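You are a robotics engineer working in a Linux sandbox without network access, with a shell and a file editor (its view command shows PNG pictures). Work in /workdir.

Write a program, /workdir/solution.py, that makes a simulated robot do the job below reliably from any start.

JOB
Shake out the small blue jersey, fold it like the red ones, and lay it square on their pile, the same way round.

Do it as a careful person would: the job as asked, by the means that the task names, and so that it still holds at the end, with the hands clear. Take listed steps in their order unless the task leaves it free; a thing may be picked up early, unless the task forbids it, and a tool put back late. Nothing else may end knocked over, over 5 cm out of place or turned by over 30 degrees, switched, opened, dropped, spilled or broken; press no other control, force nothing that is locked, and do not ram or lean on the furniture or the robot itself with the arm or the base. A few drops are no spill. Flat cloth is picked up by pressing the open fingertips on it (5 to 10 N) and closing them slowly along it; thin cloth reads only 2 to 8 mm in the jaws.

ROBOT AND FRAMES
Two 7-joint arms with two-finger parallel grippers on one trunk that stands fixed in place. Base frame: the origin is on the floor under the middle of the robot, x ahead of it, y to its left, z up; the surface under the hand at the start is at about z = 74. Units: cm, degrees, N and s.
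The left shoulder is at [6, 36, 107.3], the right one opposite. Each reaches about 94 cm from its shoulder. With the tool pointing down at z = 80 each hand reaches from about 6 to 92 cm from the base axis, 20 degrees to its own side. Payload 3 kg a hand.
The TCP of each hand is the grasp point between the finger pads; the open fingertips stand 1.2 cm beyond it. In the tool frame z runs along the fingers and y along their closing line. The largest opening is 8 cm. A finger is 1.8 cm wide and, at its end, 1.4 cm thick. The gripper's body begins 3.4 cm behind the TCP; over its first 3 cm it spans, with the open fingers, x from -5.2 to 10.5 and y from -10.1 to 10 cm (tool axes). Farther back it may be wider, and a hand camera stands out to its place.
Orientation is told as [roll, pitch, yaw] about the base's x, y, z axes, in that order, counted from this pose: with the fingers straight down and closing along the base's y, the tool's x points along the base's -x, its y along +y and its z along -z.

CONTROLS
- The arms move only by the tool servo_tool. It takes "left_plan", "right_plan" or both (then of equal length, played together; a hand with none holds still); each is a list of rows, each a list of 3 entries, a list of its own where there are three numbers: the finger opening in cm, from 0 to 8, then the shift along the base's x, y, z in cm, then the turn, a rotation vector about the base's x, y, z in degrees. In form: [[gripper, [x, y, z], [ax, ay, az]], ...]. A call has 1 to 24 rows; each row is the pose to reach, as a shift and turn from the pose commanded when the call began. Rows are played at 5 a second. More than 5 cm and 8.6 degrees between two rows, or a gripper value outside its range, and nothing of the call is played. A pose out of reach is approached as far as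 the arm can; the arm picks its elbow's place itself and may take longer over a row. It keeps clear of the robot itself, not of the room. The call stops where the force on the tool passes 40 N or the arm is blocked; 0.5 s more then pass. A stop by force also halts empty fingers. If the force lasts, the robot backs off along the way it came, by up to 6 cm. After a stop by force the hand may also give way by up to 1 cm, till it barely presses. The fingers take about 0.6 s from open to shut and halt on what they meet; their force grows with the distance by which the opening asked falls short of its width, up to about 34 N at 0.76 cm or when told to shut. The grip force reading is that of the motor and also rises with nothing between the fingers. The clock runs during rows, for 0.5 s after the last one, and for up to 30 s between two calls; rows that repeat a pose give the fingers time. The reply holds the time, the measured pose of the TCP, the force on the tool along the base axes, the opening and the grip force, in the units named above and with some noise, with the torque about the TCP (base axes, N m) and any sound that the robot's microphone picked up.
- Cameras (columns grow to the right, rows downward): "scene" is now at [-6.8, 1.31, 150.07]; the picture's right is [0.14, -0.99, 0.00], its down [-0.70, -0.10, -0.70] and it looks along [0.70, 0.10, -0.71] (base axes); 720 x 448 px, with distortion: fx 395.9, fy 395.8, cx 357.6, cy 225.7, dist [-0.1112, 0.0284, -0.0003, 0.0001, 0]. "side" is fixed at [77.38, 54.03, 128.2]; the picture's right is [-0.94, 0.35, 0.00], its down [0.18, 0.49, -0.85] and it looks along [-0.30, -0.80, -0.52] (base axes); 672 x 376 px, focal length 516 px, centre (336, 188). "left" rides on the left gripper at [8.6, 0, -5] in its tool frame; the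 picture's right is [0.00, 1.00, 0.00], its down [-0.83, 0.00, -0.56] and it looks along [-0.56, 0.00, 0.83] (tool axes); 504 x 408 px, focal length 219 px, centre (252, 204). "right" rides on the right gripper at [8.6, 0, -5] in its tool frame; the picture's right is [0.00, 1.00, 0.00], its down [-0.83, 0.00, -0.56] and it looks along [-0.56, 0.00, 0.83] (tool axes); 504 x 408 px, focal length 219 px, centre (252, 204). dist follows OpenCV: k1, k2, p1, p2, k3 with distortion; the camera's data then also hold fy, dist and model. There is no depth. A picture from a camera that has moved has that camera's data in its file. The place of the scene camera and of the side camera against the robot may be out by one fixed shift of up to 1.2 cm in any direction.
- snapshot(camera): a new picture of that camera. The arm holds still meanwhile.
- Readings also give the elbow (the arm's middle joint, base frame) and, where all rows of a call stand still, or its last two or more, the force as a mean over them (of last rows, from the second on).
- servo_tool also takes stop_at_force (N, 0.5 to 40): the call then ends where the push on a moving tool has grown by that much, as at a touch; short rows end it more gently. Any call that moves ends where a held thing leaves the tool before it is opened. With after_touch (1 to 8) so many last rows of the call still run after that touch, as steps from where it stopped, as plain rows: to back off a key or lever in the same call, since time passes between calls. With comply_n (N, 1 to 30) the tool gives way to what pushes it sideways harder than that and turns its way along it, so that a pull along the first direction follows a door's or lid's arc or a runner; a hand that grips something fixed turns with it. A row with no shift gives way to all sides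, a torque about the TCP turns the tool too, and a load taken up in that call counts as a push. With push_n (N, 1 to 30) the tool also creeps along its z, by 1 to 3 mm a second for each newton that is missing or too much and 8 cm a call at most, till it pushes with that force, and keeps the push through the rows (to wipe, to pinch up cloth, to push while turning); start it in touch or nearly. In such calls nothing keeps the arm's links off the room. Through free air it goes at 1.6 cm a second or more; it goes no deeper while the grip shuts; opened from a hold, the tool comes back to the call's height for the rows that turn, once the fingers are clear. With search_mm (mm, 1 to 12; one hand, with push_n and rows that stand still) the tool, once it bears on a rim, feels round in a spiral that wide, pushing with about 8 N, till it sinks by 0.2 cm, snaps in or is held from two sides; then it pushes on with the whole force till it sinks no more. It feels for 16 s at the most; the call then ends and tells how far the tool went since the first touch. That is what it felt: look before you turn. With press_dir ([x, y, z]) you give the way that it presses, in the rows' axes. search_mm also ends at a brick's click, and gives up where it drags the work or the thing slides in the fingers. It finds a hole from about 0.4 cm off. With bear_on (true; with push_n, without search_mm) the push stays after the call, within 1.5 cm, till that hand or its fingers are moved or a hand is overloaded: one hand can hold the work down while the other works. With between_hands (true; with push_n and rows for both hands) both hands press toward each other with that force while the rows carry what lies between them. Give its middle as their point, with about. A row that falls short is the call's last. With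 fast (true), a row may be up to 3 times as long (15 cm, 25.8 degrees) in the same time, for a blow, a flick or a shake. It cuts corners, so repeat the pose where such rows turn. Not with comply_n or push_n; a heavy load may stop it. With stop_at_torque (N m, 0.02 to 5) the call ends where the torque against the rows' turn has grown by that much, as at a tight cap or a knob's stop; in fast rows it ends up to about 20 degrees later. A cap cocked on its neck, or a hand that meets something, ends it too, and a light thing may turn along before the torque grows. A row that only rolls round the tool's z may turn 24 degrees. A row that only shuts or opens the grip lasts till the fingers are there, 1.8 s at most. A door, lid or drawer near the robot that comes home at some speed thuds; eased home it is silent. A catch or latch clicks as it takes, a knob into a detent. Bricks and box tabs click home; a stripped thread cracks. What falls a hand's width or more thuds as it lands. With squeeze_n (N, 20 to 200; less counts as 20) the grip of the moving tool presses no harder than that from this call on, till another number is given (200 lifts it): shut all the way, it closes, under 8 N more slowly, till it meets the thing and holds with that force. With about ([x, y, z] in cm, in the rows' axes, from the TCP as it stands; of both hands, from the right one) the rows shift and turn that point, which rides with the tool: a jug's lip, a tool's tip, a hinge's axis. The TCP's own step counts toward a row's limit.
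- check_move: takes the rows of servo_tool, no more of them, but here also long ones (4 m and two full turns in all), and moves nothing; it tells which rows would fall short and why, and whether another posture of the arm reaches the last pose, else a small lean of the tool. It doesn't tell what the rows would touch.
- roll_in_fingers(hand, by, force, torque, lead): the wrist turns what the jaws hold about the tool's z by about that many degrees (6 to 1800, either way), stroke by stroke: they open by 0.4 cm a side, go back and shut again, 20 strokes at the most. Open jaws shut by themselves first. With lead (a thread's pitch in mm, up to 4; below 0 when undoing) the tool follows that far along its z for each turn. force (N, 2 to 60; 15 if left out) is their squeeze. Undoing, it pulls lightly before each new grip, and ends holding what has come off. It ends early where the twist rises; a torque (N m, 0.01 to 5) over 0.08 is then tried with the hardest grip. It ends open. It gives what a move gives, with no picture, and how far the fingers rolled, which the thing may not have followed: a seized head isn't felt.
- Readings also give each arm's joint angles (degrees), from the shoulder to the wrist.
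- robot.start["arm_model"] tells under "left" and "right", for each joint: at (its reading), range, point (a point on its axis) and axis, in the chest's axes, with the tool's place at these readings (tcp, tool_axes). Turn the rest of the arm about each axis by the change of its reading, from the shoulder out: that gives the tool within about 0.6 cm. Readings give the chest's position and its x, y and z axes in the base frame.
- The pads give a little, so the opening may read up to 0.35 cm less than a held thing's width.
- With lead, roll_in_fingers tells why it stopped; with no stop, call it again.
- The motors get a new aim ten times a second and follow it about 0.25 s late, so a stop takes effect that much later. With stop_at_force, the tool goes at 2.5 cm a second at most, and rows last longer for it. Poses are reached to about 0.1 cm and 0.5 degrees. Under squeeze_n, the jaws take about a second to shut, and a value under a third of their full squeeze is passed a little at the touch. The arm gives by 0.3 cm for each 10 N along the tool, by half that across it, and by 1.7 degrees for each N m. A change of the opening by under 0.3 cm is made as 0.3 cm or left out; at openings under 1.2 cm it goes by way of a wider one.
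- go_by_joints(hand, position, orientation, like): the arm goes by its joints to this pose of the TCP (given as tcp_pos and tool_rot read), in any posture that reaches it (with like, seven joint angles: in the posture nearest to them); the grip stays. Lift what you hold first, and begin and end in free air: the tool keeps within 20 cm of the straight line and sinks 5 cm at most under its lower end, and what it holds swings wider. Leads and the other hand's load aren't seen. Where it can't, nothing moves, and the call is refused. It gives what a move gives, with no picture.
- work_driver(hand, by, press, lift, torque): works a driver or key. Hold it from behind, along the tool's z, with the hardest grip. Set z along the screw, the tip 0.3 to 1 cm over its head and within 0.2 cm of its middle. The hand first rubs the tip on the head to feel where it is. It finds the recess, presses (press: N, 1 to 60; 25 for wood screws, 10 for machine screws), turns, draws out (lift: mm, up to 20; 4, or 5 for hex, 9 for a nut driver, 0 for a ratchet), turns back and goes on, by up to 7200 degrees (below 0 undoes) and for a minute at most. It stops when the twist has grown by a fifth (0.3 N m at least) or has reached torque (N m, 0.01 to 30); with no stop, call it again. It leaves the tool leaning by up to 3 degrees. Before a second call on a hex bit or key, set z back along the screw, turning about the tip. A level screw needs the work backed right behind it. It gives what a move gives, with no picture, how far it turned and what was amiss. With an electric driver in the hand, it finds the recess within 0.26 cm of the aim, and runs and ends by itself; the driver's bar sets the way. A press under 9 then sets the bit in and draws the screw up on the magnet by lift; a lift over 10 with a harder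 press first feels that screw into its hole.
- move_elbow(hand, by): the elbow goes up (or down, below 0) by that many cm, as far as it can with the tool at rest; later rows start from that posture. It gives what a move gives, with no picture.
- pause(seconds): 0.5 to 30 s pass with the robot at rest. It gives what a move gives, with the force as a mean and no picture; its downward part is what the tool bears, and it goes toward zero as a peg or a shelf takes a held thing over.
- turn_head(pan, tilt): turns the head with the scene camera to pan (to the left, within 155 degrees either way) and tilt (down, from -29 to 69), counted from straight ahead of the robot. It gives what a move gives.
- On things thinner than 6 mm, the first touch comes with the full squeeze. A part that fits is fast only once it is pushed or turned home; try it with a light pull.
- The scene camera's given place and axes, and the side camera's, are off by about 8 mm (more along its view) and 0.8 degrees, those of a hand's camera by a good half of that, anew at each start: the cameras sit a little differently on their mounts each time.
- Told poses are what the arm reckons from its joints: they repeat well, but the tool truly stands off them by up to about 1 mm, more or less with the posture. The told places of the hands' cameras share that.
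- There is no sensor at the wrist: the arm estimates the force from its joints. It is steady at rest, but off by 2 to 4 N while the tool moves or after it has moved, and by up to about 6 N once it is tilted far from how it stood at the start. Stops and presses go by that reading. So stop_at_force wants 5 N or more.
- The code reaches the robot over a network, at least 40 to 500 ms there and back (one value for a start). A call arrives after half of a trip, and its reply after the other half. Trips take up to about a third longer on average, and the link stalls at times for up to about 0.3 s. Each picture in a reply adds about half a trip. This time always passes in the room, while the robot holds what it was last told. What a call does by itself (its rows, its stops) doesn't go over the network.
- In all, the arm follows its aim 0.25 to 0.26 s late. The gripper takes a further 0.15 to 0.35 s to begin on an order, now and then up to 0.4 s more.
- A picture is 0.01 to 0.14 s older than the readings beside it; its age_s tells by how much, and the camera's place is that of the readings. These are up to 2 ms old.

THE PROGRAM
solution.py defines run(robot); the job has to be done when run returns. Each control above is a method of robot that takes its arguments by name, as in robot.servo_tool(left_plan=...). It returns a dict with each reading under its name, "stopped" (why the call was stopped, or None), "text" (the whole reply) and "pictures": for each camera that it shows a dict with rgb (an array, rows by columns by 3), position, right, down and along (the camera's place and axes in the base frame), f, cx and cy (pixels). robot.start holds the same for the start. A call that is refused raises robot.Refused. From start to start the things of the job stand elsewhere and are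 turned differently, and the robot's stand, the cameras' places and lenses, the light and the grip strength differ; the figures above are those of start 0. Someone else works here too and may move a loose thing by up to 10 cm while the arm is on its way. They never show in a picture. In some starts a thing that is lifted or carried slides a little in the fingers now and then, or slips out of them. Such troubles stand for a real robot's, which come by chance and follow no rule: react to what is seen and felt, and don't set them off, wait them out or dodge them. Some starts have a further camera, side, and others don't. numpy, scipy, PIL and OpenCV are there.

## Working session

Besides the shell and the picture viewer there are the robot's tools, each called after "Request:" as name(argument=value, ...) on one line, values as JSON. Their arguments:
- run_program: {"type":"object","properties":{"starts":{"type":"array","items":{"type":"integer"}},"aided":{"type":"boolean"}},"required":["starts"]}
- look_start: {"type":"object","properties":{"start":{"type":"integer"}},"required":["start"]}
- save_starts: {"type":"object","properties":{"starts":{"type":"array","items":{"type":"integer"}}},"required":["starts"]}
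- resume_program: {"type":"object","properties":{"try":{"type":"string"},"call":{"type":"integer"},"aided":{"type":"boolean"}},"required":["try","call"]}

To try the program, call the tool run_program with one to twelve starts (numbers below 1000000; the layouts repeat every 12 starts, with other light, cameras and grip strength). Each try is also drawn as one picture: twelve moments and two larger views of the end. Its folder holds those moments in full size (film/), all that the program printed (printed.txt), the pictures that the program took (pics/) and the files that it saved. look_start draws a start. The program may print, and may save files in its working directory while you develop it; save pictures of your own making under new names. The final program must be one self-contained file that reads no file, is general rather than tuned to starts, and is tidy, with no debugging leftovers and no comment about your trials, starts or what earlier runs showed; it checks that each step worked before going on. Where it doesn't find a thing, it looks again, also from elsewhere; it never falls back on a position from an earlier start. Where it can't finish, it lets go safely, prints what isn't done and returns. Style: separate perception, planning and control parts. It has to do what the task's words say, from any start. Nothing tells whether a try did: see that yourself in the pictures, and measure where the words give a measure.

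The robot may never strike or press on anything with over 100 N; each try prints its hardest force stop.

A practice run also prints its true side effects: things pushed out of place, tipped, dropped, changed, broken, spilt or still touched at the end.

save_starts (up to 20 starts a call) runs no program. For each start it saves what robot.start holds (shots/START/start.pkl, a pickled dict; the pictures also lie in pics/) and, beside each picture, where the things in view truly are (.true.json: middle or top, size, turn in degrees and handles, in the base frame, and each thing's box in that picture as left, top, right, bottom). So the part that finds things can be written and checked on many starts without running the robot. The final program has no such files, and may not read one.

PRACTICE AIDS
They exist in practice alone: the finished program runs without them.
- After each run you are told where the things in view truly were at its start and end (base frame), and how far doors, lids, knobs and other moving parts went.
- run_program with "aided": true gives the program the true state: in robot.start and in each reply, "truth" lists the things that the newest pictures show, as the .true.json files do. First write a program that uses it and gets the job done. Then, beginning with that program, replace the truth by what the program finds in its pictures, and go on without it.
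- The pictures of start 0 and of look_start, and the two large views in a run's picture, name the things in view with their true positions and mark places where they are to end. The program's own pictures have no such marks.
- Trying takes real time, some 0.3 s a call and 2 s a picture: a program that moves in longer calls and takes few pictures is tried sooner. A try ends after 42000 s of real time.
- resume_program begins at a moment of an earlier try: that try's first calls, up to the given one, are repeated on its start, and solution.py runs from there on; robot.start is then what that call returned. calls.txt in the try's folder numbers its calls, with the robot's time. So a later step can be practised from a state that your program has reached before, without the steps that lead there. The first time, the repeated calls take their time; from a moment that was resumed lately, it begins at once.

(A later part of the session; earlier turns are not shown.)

Request:
run_program(starts=[0,1,2,4,5,6], aided=true)

```text
start 0: the program ran to its end; ended at 57 s after 31 calls; force stops 0; side effects: js pile was pushed out of place; picture: runs/010_start0/film.png
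truly, at the start (base frame, cm): small blue jersey middle [69.5, 1.0, 76.2], its own corners (two of the hem, then the upper outer ends) [[63.6, -0.8, 74.2], [62.0, 4.6, 74.2], [71.2, 4.2, 75.4], [76.9, 1.1, 75.7]], the middle of its top edge [68.2, 13.1, 74.2], 20% lying open; folded red jersey middle [67.5, -40.6, 77.8], turned -89.0 degrees; folded red jersey middle [67.0, -41.0, 75.3], turned -91.0 degrees
truly, at the end (base frame, cm): small blue jersey middle [69.5, 1.0, 76.2], its own corners (two of the hem, then the upper outer ends) [[63.6, -0.8, 74.2], [62.0, 4.6, 74.2], [71.2, 4.2, 75.4], [76.9, 1.1, 75.7]], the middle of its top edge [68.2, 13.1, 74.2], 20% lying open; folded red jersey middle [48.3, -39.9, 77.8], turned -90.0 degrees; folded red jersey middle [48.5, -39.7, 75.3], turned -91.0 degrees; hall light switch middle [55.0, -59.6, 110.9], turned to 50.0 degrees (shut 0.0, open 50.0)
truly, parts that move: hall light switch turns from 0 (shut) to 50 (open) degrees: 50 at the start, 50 to 50 on the way, 50 at the end

start 1: the program ran to its end; ended at 32 s after 22 calls; force stops 1, the hardest at 56 N; side effects: js pile was pushed out of place; picture: runs/010_start1/film.png
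truly, at the start (base frame, cm): small blue jersey middle [63.2, 9.1, 76.2], its own corners (two of the hem, then the upper outer ends) [[57.1, 10.0, 74.2], [58.0, 15.6, 74.2], [66.1, 11.2, 75.4], [69.9, 5.9, 75.7]], the middle of its top edge [67.2, 20.6, 74.2], 20% lying open; folded red jersey middle [62.5, -35.6, 77.8], turned -89.0 degrees; folded red jersey middle [62.0, -36.0, 75.3], turned -91.0 degrees
truly, at the end (base frame, cm): small blue jersey middle [63.2, 9.1, 76.2], its own corners (two of the hem, then the upper outer ends) [[57.1, 10.0, 74.2], [58.0, 15.6, 74.2], [66.1, 11.2, 75.4], [69.9, 5.9, 75.7]], the middle of its top edge [67.2, 20.6, 74.2], 20% lying open; folded red jersey middle [49.5, -36.3, 75.3], turned -90.0 degrees; folded red jersey middle [49.4, -35.9, 77.8], turned -88.0 degrees
truly, parts that move: hall light switch turns from 0 (shut) to 50 (open) degrees: 50 at the start, 50 to 50 on the way, 50 at the end

start 2: the program ran to its end; ended at 53 s after 28 calls; force stops 1, the hardest at 40 N; side effects: js pile was pushed out of place; picture: runs/010_start2/film.png
truly, at the start (base frame, cm): small blue jersey middle [64.5, -6.6, 76.2], its own corners (two of the hem, then the upper outer ends) [[58.3, -6.2, 74.2], [58.6, -0.7, 74.2], [67.2, -4.2, 75.4], [71.5, -9.1, 75.7]], the middle of its top edge [67.4, 5.2, 74.2], 20% lying open; folded red jersey middle [67.5, -50.6, 77.8], turned -89.0 degrees; folded red jersey middle [67.0, -51.0, 75.3], turned -91.0 degrees
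truly, at the end (base frame, cm): small blue jersey middle [64.5, -6.6, 76.2], its own corners (two of the hem, then the upper outer ends) [[58.3, -6.2, 74.2], [58.6, -0.7, 74.2], [67.2, -4.2, 75.4], [71.5, -9.1, 75.7]], the middle of its top edge [67.4, 5.2, 74.2], 20% lying open; folded red jersey middle [48.5, -48.5, 77.8], turned -90.0 degrees; folded red jersey middle [48.6, -48.5, 75.3], turned -91.0 degrees; hall light switch middle [55.0, -69.6, 110.9], turned to 50.0 degrees (shut 0.0, open 50.0)
truly, parts that move: hall light switch turns from 0 (shut) to 50 (open) degrees: 50 at the start, 50 to 50 on the way, 50 at the end

start 4: the program ran to its end; ended at 47 s after 27 calls; force stops 1, the hardest at 40 N; side effects: js pile was pushed out of place; picture: runs/010_start4/film.png
truly, at the start (base frame, cm): small blue jersey middle [72.6, -5.1, 76.2], its own corners (two of the hem, then the upper outer ends) [[66.5, -6.1, 74.2], [65.6, -0.6, 74.2], [74.7, -2.1, 75.4], [80.0, -5.9, 75.7]], the middle of its top edge [72.9, 7.1, 74.2], 20% lying open; folded red jersey middle [72.5, -40.6, 77.8], turned -89.0 degrees; folded red jersey middle [72.0, -41.0, 75.3], turned -91.0 degrees
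truly, at the end (base frame, cm): small blue jersey middle [72.6, -5.1, 76.2], its own corners (two of the hem, then the upper outer ends) [[66.5, -6.1, 74.2], [65.6, -0.6, 74.2], [74.7, -2.1, 75.4], [80.0, -5.9, 75.7]], the middle of its top edge [72.9, 7.1, 74.2], 20% lying open; folded red jersey middle [48.1, -34.8, 77.8], turned -91.0 degrees; folded red jersey middle [48.4, -34.7, 75.3], turned -91.0 degrees; hall light switch middle [60.0, -59.6, 110.9], turned to 50.0 degrees (shut 0.0, open 50.0)
truly, parts that move: hall light switch turns from 0 (shut) to 50 (open) degrees: 50 at the start, 50 to 50 on the way, 50 at the end

start 5: the program ran to its end; ended at 48 s after 28 calls; force stops 0; side effects: js pile was pushed out of place; picture: runs/010_start5/film.png
truly, at the start (base frame, cm): small blue jersey middle [76.5, -13.6, 76.2], its own corners (two of the hem, then the upper outer ends) [[70.3, -13.0, 74.2], [70.9, -7.4, 74.2], [79.3, -11.3, 75.4], [83.3, -16.4, 75.7]], the middle of its top edge [79.9, -2.0, 74.2], 20% lying open
truly, at the end (base frame, cm): small blue jersey middle [76.5, -13.6, 76.2], its own corners (two of the hem, then the upper outer ends) [[70.3, -13.0, 74.2], [70.9, -7.4, 74.2], [79.3, -11.3, 75.4], [83.3, -16.4, 75.7]], the middle of its top edge [79.9, -2.0, 74.2], 20% lying open; folded red jersey middle [48.1, -49.0, 77.8], turned -89.0 degrees; folded red jersey middle [48.2, -48.9, 75.3], turned -90.0 degrees; hall light switch middle [60.0, -69.6, 110.9], turned to 50.0 degrees (shut 0.0, open 50.0)
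truly, parts that move: hall light switch turns from 0 (shut) to 50 (open) degrees: 50 at the start, 50 to 50 on the way, 50 at the end

start 6: the program ran to its end; ended at 50 s after 31 calls; force stops 0; side effects: js pile was pushed out of place; picture: runs/010_start6/film.png
truly, at the start (base frame, cm): small blue jersey middle [71.1, 1.9, 76.2], its own corners (two of the hem, then the upper outer ends) [[65.3, 3.9, 74.2], [67.2, 9.2, 74.2], [74.4, 3.5, 75.4], [77.1, -2.5, 75.7]], the middle of its top edge [77.2, 12.4, 74.2], 20% lying open; folded red jersey middle [67.5, -35.6, 77.8], turned -89.0 degrees; folded red jersey middle [67.0, -36.0, 75.3], turned -91.0 degrees; hall light switch middle [55.0, -54.6, 110.9], turned to 50.0 degrees (shut 0.0, open 50.0)
truly, at the end (base frame, cm): small blue jersey middle [71.1, 1.9, 76.2], its own corners (two of the hem, then the upper outer ends) [[65.3, 3.9, 74.2], [67.2, 9.2, 74.2], [74.4, 3.5, 75.4], [77.1, -2.5, 75.7]], the middle of its top edge [77.2, 12.4, 74.2], 20% lying open; folded red jersey middle [48.5, -35.6, 77.8], turned -90.0 degrees; folded red jersey middle [48.6, -35.5, 75.3], turned -90.0 degrees; hall light switch middle [55.0, -54.6, 110.9], turned to 50.0 degrees (shut 0.0, open 50.0)
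truly, parts that move: hall light switch turns from 0 (shut) to 50 (open) degrees: 50 at the start, 50 to 50 on the way, 50 at the end
```

```bash
cd /workdir; ls; ls runs | tail -20
```

```text
__pycache__
dev
keep
pics
runs
shots
solution.py
src
start0
view
## Plan after 008 (one-hand carry by fold edge collapses packet, sleeves fall out; one 55 N stop, cause unknown, maybe hands too close)
P3-slide: H-far (hem far, collar near, face down; truth cuff 1 in RIGHT hand). e=table near edge. state A laid toward robot, fold line x_f=max(e+5,37); hem corners partial lift, lay toward far; cuffs->sleeve folds (closed loop w/ scene cam, end v~-8, apex<=19); hem corners in; collar fold (small pinch near collar tips; top pinch leaves hook folded back!); push pile to near strip in line; 2 hands slide packet fold-edge-first up onto pile; push pile back (<1cm). Disclose pile move in final answer.
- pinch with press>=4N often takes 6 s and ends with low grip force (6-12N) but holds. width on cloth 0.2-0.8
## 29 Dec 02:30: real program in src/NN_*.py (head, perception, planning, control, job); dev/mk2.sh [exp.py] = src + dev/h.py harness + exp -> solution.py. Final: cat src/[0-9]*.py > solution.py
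007_start4
008_start4
009_start0
009_start1
009_start10
009_start11
009_start2
009_start3
009_start4
009_start5
009_start6
009_start7
009_start8
009_start9
010_start0
010_start1
010_start2
010_start4
010_start5
010_start6
```

```bash
cd /workdir; cat src/10_head.py src/20_perception.py
```

```text
"""Shake out the blue jersey, fold it and lay it square on the pile of red ones.

Units are cm, degrees and N, in the robot's base frame.  Places on the jersey are told as
(u, v): u runs from the collar to the hem, v to the left of its middle line.
"""
from dataclasses import dataclass

import cv2
import numpy as np
from scipy import ndimage
from scipy.spatial.transform import Rotation

TABLE_Z = 74.0
HANDS = ("left", "right")
SIDE = {"left": 1, "right": -1}
OTHER = {"left": "right", "right": "left"}


class Setback(Exception):
    """A step did not work out."""


def unit(vector):
    return np.asarray(vector, float) / max(np.linalg.norm(vector), 1e-9)


def heading(vector):
    return float(np.degrees(np.arctan2(vector[1], vector[0])))


def direction(angle):
    return np.array([np.cos(np.radians(angle)), np.sin(np.radians(angle))])


def wrap(angle, period=360.0, around=0.0):
    """The angle, shifted by whole periods to lie nearest to `around`."""
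    return (angle - around + period / 2) % period - period / 2 + around


# ============================================================================ perception

def project(picture, points):
    """Pixel places of points in the base frame, and whether they lie before the camera."""
    offset = np.asarray(points, float) - picture["position"]
    depth = offset @ np.asarray(picture["along"])
    x = offset @ np.asarray(picture["right"]) / np.maximum(depth, 1e-3)
    y = offset @ np.asarray(picture["down"]) / np.maximum(depth, 1e-3)
    k1, k2, p1, p2, k3 = picture.get("dist", np.zeros(5))
    r2 = np.minimum(x * x + y * y, 2.5)
    radial = 1 + r2 * (k1 + r2 * (k2 + r2 * k3))
    column = x * radial + 2 * p1 * x * y + p2 * (r2 + 2 * x * x)
    row = y * radial + p1 * (r2 + 2 * y * y) + 2 * p2 * x * y
    return (picture["cx"] + picture["f"] * column,
            picture["cy"] + picture.get("fy", picture["f"]) * row, depth > 1)


def is_blue(rgb):
    r, g, b = np.moveaxis(rgb, -1, 0)
    total = r + g + b + 20
    return ((b - r) / total > 0.04) & ((b - g) / total > 0.025)


def is_red(rgb):
    r, g, b = np.moveaxis(rgb, -1, 0)
    return (r > 25) & (g < 0.58 * r) & (g - b < 0.3 * (r - b))


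def is_pale(rgb):
    r, g, b = np.moveaxis(rgb, -1, 0)
    return (b > 0.58 * r) & (r > 0.9 * b) & (r > 85)


def is_wood(rgb):
    r, g, b = np.moveaxis(rgb, -1, 0)
    return (r > 35) & (b < 0.6 * r) & (g > 0.58 * r) & (g - b > 0.3 * (r - b))


class TopView:
    """A picture redrawn as seen from straight above, on the level plane at height z."""

    CELL = 0.2
    WOOD = np.array([140.0, 103.0, 62.0])      # colours are balanced so that the table has this one

    def __init__(self, picture, z, centre, reach=(40, 50)):
        xs = centre[0] + np.arange(-reach[0], reach[0], self.CELL)
        ys = centre[1] + np.arange(-reach[1], reach[1], self.CELL)
        self.xy = np.stack(np.meshgrid(xs, ys, indexing="ij"), axis=-1)
        column, row, ahead = project(picture, np.dstack([self.xy, np.full(self.xy.shape[:2], z)]))
        height, width = picture["rgb"].shape[:2]
        self.seen = ahead & (column >= 0) & (column < width - 1) & (row >= 0) & (row < height - 1)
        self.rgb = cv2.remap(np.asarray(picture["rgb"], np.float32), column.astype(np.float32),
                             row.astype(np.float32), cv2.INTER_LINEAR)
        self.rgb = cv2.GaussianBlur(self.rgb, (0, 0), 0.8) * self.seen[..., None]
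        wood = is_wood(self.rgb)
        if self.area(wood) > 100:
            self.rgb *= self.WOOD / np.median(self.rgb[wood], axis=0)

    def disk(self, radius):
        size = 2 * int(round(radius / self.CELL)) + 1
        return cv2.getStructuringElement(cv2.MORPH_ELLIPSE, (size, size))

    def opened(self, mask, radius):
        return cv2.morphologyEx(mask.astype(np.uint8), cv2.MORPH_OPEN, self.disk(radius)) > 0

    def closed(self, mask, radius):
        return cv2.morphologyEx(mask.astype(np.uint8), cv2.MORPH_CLOSE, self.disk(radius)) > 0

    def area(self, mask):
        return mask.sum() * self.CELL ** 2

    def patches(self, mask, least_area):
        """The connected parts of a mask, largest first."""
        labels, _ = ndimage.label(mask)
        areas = np.bincount(labels.ravel())[1:] * self.CELL ** 2
        return [labels == i + 1 for i in np.argsort(-areas) if areas[i] >= least_area]

    def garment(self, colour, least_area=30.0):
        """The largest patch of that colour on the table, with its pale print; or None."""
        plain = self.opened(colour(self.rgb), 0.2)
        wood = is_wood(self.rgb)
        pale = cv2.dilate(is_pale(self.rgb).astype(np.uint8), self.disk(0.6)) > 0
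        whole = plain | (self.closed(plain, 2.5) & pale)
        for patch in self.patches(self.opened(whole, 0.4), least_area):
            rim = (cv2.dilate(patch.astype(np.uint8), self.disk(3.0)) > 0) & ~patch & self.seen
            if wood[rim].mean() > 0.35 or is_red(self.rgb)[rim].mean() > 0.1:
                return ndimage.binary_fill_holes(patch)
        return None


@dataclass
class Box:
    """An outline as a rectangle that lies within 45 degrees of the base's axes."""

    centre: np.ndarray
    size: np.ndarray
    yaw: float

    @classmethod
    def around(cls, points):
        angle = wrap(cv2.minAreaRect(points.astype(np.float32))[2], 90.0)
        axes = np.array([direction(angle), direction(angle + 90)])
        low, high = np.percentile(points @ axes.T, [0.5, 99.5], axis=0)
        return cls((low + high) / 2 @ axes, (high - low) * 1.01 + TopView.CELL, angle)

    @property
    def axes(self):
        return np.array([direction(self.yaw), direction(self.yaw + 90)])

    def at(self, along, across):
        """The point that lies so far from the middle along the box's axes."""
        return self.centre + np.array([along, across]) @ self.axes


def outline(view, mask):
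    """The rim of a mask as points 0.25 cm apart, counter-clockwise."""
    contours = cv2.findContours(mask.astype(np.uint8), cv2.RETR_EXTERNAL, cv2.CHAIN_APPROX_NONE)[0]
    cells = max(contours, key=len)[:, 0]
    rim = ndimage.gaussian_filter1d(view.xy[cells[:, 1], cells[:, 0]], 1.5, axis=0, mode="wrap")
    if np.sum(rim[:, 0] * np.roll(rim[:, 1], -1) - rim[:, 1] * np.roll(rim[:, 0], -1)) < 0:
        rim = rim[::-1]
    run = np.append(0, np.cumsum(np.linalg.norm(np.diff(rim, axis=0), axis=1)))
    even = np.arange(0, run[-1], 0.25)
    return np.stack([np.interp(even, run, rim[:, 0]), np.interp(even, run, rim[:, 1])], axis=-1)


@dataclass
class End:
    """A free end of cloth: its tip and the direction from there into the cloth."""

    tip: np.ndarray
    inward: np.ndarray

    def at(self, depth):
        return self.tip + depth * self.inward


def find_lobes(view, mask):
    """Ends that peep out from under a heap, the plainest first.

    Such an end shows as a small bulge beside a notch in the rim, away from the heap's corners.
    """
    rim = outline(view, mask)
    fine, middle, coarse = (ndimage.gaussian_filter1d(rim, width / 0.25, axis=0, mode="wrap")
                            for width in (0.5, 1.5, 3.0))
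    ahead = np.roll(coarse, -1, axis=0) - np.roll(coarse, 1, axis=0)
    inward = np.stack([-ahead[:, 1], ahead[:, 0]], axis=-1) / np.linalg.norm(ahead, axis=1)[:, None]
    bulge = np.sum((middle - fine) * inward, axis=1)
    bend = np.sum((coarse - middle) * inward, axis=1)
    notch = np.maximum(0.01, ndimage.maximum_filter1d(-bulge, 33, mode="wrap"))
    score = bulge * notch / np.maximum(0.6, bend) ** 2
    peaks = np.flatnonzero(score == ndimage.maximum_filter1d(score, 25, mode="wrap"))
    lobes = []
    for peak in peaks[np.argsort(-score[peaks])]:
        near = np.arange(peak - 5, peak + 6) % len(rim)
        crest = near[np.argmax(bend[near])]
        lobes.append(End(middle[crest], inward[crest]))
    return lobes


def find_end(points, how_far_out):
    """The end of a strip of cloth, at the points that lie farthest out."""
    tip = points[how_far_out > how_far_out.max() - 1.5].mean(axis=0)
    for _ in range(3):
        near = points[np.linalg.norm(points - tip, axis=1) < 8]
        inward = unit(near.mean(axis=0) - tip)
        depth = (near - tip) @ inward
        rim = np.percentile(depth, 2)
        last = depth < rim + 2.5
        tip = near[last].mean(axis=0) + (rim - depth[last].mean()) * inward
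    return End(tip, inward)


def find_table_edge(view, y):
    """The x of the table's near edge, about that y."""
    strip = np.abs(view.xy[0, :, 1] - y) < 12
    bare = is_wood(view.rgb)[:, strip].mean(axis=1) > 0.25
    runs, _ = ndimage.label(bare)
    return view.xy[runs == np.argmax(np.bincount(runs)[1:]) + 1, 0, 0].min()


def print_area(view, mask):
    """How much of the pale print shows on a garment."""
    return view.area(view.opened(is_pale(view.rgb) & mask, 0.3))


def find_hem_corners(points, down=(1.0, 0.0)):
    """The two corners at the end that `down` points to, by the hand on their side."""
    left = np.array([-down[1], down[0]])
    along = points @ down
    points = points[along > np.percentile(along, 99) - 8]
    corners = {}
    for hand in HANDS:
        out = points @ unit(down + SIDE[hand] * left)
        corners[hand] = points[out > out.max() - 0.3].mean(axis=0)
    return corners


@dataclass
class Body:
    """The frame of a jersey that lies flat: the middle of its collar, and the way to its hem."""

    collar: np.ndarray
    down: np.ndarray
    length: float

    @classmethod
    def find(cls, points):
        corners = find_hem_corners(points)
        hem = (corners["left"] + corners["right"]) / 2
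        body = cls(hem, direction(heading(corners["left"] - corners["right"]) - 90), 0.0)
        u, v = body.local(points)
        middles = [body.at(-back, np.mean(np.percentile(v[np.abs(u + back) < 0.5], [1, 99])))
                   for back in np.arange(2.0, 15.0) if np.any(np.abs(u + back) < 0.5)]
        down = unit(body.down + unit(middles[0] - middles[-1]))
        return cls(np.mean(middles, axis=0), down, 0.0).remeasured(points)

    @property
    def left(self):
        return np.array([-self.down[1], self.down[0]])

    def at(self, u, v):
        return self.collar + u * self.down + v * self.left

    def local(self, points):
        return (points - self.collar) @ self.down, (points - self.collar) @ self.left

    def remeasured(self, points):
        """The same middle line, with the collar and the hem where the points have them."""
        u, v = self.local(points)
        ends = [np.percentile(u[(side * v > 3.5) & (side * v < 7)], [0.4, 99.6]) for side in (1, -1)]
        first, last = np.mean(ends, axis=0)
        return Body(self.at(first, 0), self.down, last - first)

    def edge(self, points, side, first, last):
        """The v of the cloth's edge on that side, between two u."""
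        u, v = self.local(points)
        edges = [np.max(side * v[np.abs(u - at) < 0.5], initial=0) for at in np.arange(first, last)]
        return side * float(np.median(edges))

    def find_cuff(self, points, side):
        """The end of the sleeve that lies off the body on that side, or None."""
        u, v = self.local(points)
        sleeve = (side * v > 16) | ((side * v > 0) & (u < -2))
        if sleeve.sum() * TopView.CELL ** 2 < 20:
            return None
        return find_end(points[side * v > 0], np.where(sleeve, np.hypot(u - 9, v - side * 12), 0)[side * v > 0])
```

```bash
cd /workdir; cat src/30_planning.py src/40_control.py
```

```text
# ============================================================================ planning

FINGER = 1.2                                   # the fingertips stand so far beyond the TCP
ON_CLOTH = TABLE_Z + FINGER + 0.3              # TCP height with the fingertips on flat cloth
MIDDLE_YAW = {"left": -50.0, "right": 50.0}    # each wrist turns about 150 degrees either way
UPRIGHT = (0.0, 0.0)


def to(xy=None, z=None, yaw=None, lean=None, grip=None):
    """A waypoint; what is left out stays as it was.  `lean` tips the fingers toward (x, y)."""
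    x, y = (None, None) if xy is None else xy
    lean_x, lean_y = (None, None) if lean is None else lean
    return np.array([x, y, z, yaw, lean_x, lean_y, grip], float)


def tool_rotation(yaw, lean):
    """The tool's turn from the pose with the fingers straight down."""
    return (Rotation.from_rotvec([lean[1], -lean[0], 0], degrees=True)
            * Rotation.from_euler("z", yaw, degrees=True))


def wrist_yaw(hand, yaw):
    """That yaw within the wrist's range, else the one that closes the fingers along the same line."""
    yaw = wrap(yaw, around=MIDDLE_YAW[hand])
    return yaw if abs(yaw - MIDDLE_YAW[hand]) < 150 else wrap(yaw, 180.0, MIDDLE_YAW[hand])


@dataclass
class Spot:
    """Where and how a hand pinches."""

    xy: np.ndarray
    yaw: float
    opening: float
    lean: tuple = UPRIGHT


def across_end(hand, end, depth):
    """A pinch that gathers an end of cloth from both its sides."""
    return Spot(end.at(depth), wrist_yaw(hand, heading(end.inward)), 3.5)


def side_by_side(hand, xy, down, opening):
    """A pinch that closes along `down`, the wrist leaning away from the other hand's."""
    yaw = heading(down) - 90 * SIDE[hand]
    return Spot(xy, yaw, opening, tuple(10 * direction(yaw)))


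def park(hand, middle):
    return to((52.0, middle + 36.0 if hand == "left" else middle - 30.0), 106.0, -90.0 * SIDE[hand], UPRIGHT)


def both(middle, half_span, points):
    """The same path of (x, z) for both hands, left and right of a middle line."""
    return {hand: [to((x, middle + SIDE[hand] * half_span), z, lean=UPRIGHT) for x, z in points]
            for hand in HANDS}


def plan_push(hand, pile, way, distance, laden, reaches):
    """Waypoints (through the air, at the pile, away) that push the pile along `way` from behind.

    With a garment on the pile the hand leans back, so that only its fingertips meet the lowest
    jersey.  The hand's camera is kept over the pile where the room behind it is tight.
    """
    tip = 30.0 if laden else 0.0
    lean = tip * way
    yaw = wrist_yaw(hand, heading(way) + (0 if laden or way[0] < -0.7 else 180))
    ahead = 0.9 * np.cos(np.radians(tip)) + FINGER * np.sin(np.radians(tip))
    contact = pile.centre - way * (np.abs(pile.axes @ way) @ pile.size / 2 + 0.5 + ahead)
    z = TABLE_Z + 2.8
    while laden and distance > 0 and not reaches(hand, [*(contact + distance * way), z], lean):
        distance -= 0.25
    start, end = contact - 1.5 * way, contact + distance * way
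    return ([to(start, TABLE_Z + 18, yaw, lean, 8.0), to(z=z + 7)],
            [to(z=z, lean=lean), to(contact, lean=lean), to(end, lean=lean)],
            [to(end - 2.5 * way, z + 0.5), to(z=TABLE_Z + 18)], distance)


# ============================================================================ control

class Arms:
    """Moves both hands through waypoints (x, y, z, yaw, lean x, lean y, opening)."""

    CAMERA = np.array([-8.6, 0.0, 5.0])        # hand camera from the TCP, at yaw 0
    WRIST_BACK, WRIST_ASIDE, ARM_LENGTH = 20.7, 8.8, 70.6

    def __init__(self, robot):
        self.robot = robot
        self.reading = robot.start
        self.grip = {hand: min(8.0, robot.start[hand + "_gripper_width"]) for hand in HANDS}
        self.shoulder = {hand: np.add(robot.start["chest position"],
                                      robot.start["arm_model"][hand]["point"][0]) for hand in HANDS}

    def place(self, hand):
        return np.array(self.reading[hand + "_tcp_pos"], float)

    def rotation(self, hand):
        return Rotation.from_euler("xyz", self.reading[hand + "_tool_rot"], degrees=True)

    def pose(self, hand):
        fingers = self.rotation(hand).apply([0, 0, -1])
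        lean = unit(fingers[:2]) * np.degrees(np.arccos(np.clip(-fingers[2], -1, 1)))
        ahead = (tool_rotation(0, lean).inv() * self.rotation(hand)).apply([1, 0, 0])
        yaw = wrap(heading(ahead), around=MIDDLE_YAW[hand])
        return np.array([*self.place(hand), yaw, *lean, self.grip[hand]])

    def reaches(self, hand, place, lean=(0.0, 0.0)):
        fingers = tool_rotation(0, lean).apply([0, 0, -1])
        arm = np.asarray(place) - self.WRIST_BACK * fingers - self.shoulder[hand]
        along = arm @ fingers
        aside = np.linalg.norm(arm - along * fingers) - self.WRIST_ASIDE
        return np.hypot(along, aside) <= self.ARM_LENGTH

    def lean_to_reach(self, hand, place, lean=(0.0, 0.0), way=None):
        """`lean`, with as little more along `way` (else outward) as the arm needs to get there."""
        way = unit((place - self.shoulder[hand])[:2]) if way is None else way
        most = min(45.0, 23.0 + 4.0 * max(0.0, place[2] - TABLE_Z - 2.0))
        for more in np.arange(0.0, most):
            if self.reaches(hand, place, np.add(lean, more * way)):
                return np.add(lean, more * way)
        raise Setback(f"the {hand} hand cannot reach {np.round(place)}")

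    def move(self, paths, step=4.5, turn=8.0, hold=0, **options):
        """Takes each hand of `paths` through its waypoints, the hands in step."""
        now = {hand: self.pose(hand) for hand in paths}
        rows = []
        for index in range(max(map(len, paths.values()))):
            goal, count = {}, 1
            for hand, path in paths.items():
                wish = path[min(index, len(path) - 1)]
                goal[hand] = np.where(np.isnan(wish), now[hand], wish)
                goal[hand][4:6] = self.lean_to_reach(hand, goal[hand][:3], goal[hand][4:6])
                change = goal[hand] - now[hand]
                count = max(count, int(np.ceil(np.linalg.norm(change[:3]) / step)),
                            int(np.ceil(np.linalg.norm(change[3:6]) / turn)))
            for share in np.arange(1, count + 1) / count:
                rows.append({hand: np.append((now[hand] + share * (goal[hand] - now[hand]))[:6],
                                             goal[hand][6]) for hand in paths})
            now = goal
        return self.play(rows + rows[-1:] * hold, **options)

    def travel(self, paths):
        """A brisk move through free air."""
        self.move(paths, step=9.0, turn=20.0, hold=1, fast=True)

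    def play(self, rows, **options):
        """Plays rows of poses; tells whether a touch that was asked for ended them."""
        for first in range(0, len(rows), 24):
            chunk = rows[first:first + 24]
            plans = {hand + "_plan": [self.row(hand, row[hand]) for row in chunk] for hand in chunk[0]}
            self.reading = self.robot.servo_tool(**plans, **options)
            for hand, pose in chunk[-1].items():
                self.grip[hand] = pose[6]
            if self.reading["stopped"]:
                if "stop_at_force" in options:
                    return True
                raise Setback(self.reading["stopped"])
            for hand, pose in chunk[-1].items():
                if np.linalg.norm(pose[:3] - self.place(hand)) > 2.0:
                    raise Setback(f"the {hand} hand fell short of {np.round(pose[:3])}")
        return False

    def row(self, hand, pose):
        turn = tool_rotation(pose[3], pose[4:6]) * self.rotation(hand).inv()
        return [float(pose[6]), (pose[:3] - self.place(hand)).tolist(),
                turn.as_rotvec(degrees=True).tolist()]

    def touch_down(self, hand):
        """Lowers the hand until its fingertips bear on something; gives that thing's height."""
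        if not self.move({hand: [to(z=TABLE_Z + 0.4)]}, step=0.5, stop_at_force=5):
            raise Setback(f"the {hand} hand felt nothing under it")
        return self.place(hand)[2] - FINGER

    def level_lean(self, hand, spot):
        """The lean that reaches a spot on the table with both fingertips equally low."""
        way = direction(spot.yaw)
        way = way * np.sign(way @ (spot.xy - self.shoulder[hand][:2]))
        return self.lean_to_reach(hand, np.array([*spot.xy, TABLE_Z + FINGER]), spot.lean, way)

    def pinch(self, spots, top=TABLE_Z + 1.0):
        """Presses the open fingertips on the cloth at each hand's spot and closes them along it."""
        self.travel({hand: [to(spot.xy, top + 9, spot.yaw, self.level_lean(hand, spot), spot.opening)]
                     for hand, spot in spots.items()})
        self.move({hand: [to(z=top + FINGER + 0.5, lean=self.level_lean(hand, spot))]
                   for hand, spot in spots.items()})
        for hand in spots:
            self.touch_down(hand)
        pressed = {hand: self.place(hand)[2] - 0.2 for hand in spots}
        self.move({hand: [to(z=pressed[hand]), to(grip=0.0)] for hand in spots})

    def holds(self, hand):
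        return self.grip[hand] == 0 and self.reading[hand + "_gripper_width"] > 0.12

    def carry(self, paths, **options):
        """A move with cloth in the hands, which must still be there afterwards."""
        self.move(paths, **options)
        for hand in paths:
            if self.grip[hand] == 0 and not self.holds(hand):
                raise Setback(f"the {hand} hand holds no cloth")

    def release(self, hands, opening=3.0, rise=7.0):
        self.move({hand: [to(grip=opening), to(z=self.place(hand)[2] + rise)] for hand in hands})

    def snapshot(self, camera):
        return self.robot.snapshot(camera=camera)["pictures"][camera]

    def over(self, hand, xy, z):
        """The waypoint that brings the hand's camera to that place, looking about straight down."""
        yaw, lean = -180.0 * SIDE[hand], (20.0, 0.0)
        place = np.array([*xy, z]) - tool_rotation(yaw, lean).apply(self.CAMERA)
        return to(place[:2], place[2], yaw, lean, grip=8.0)
```

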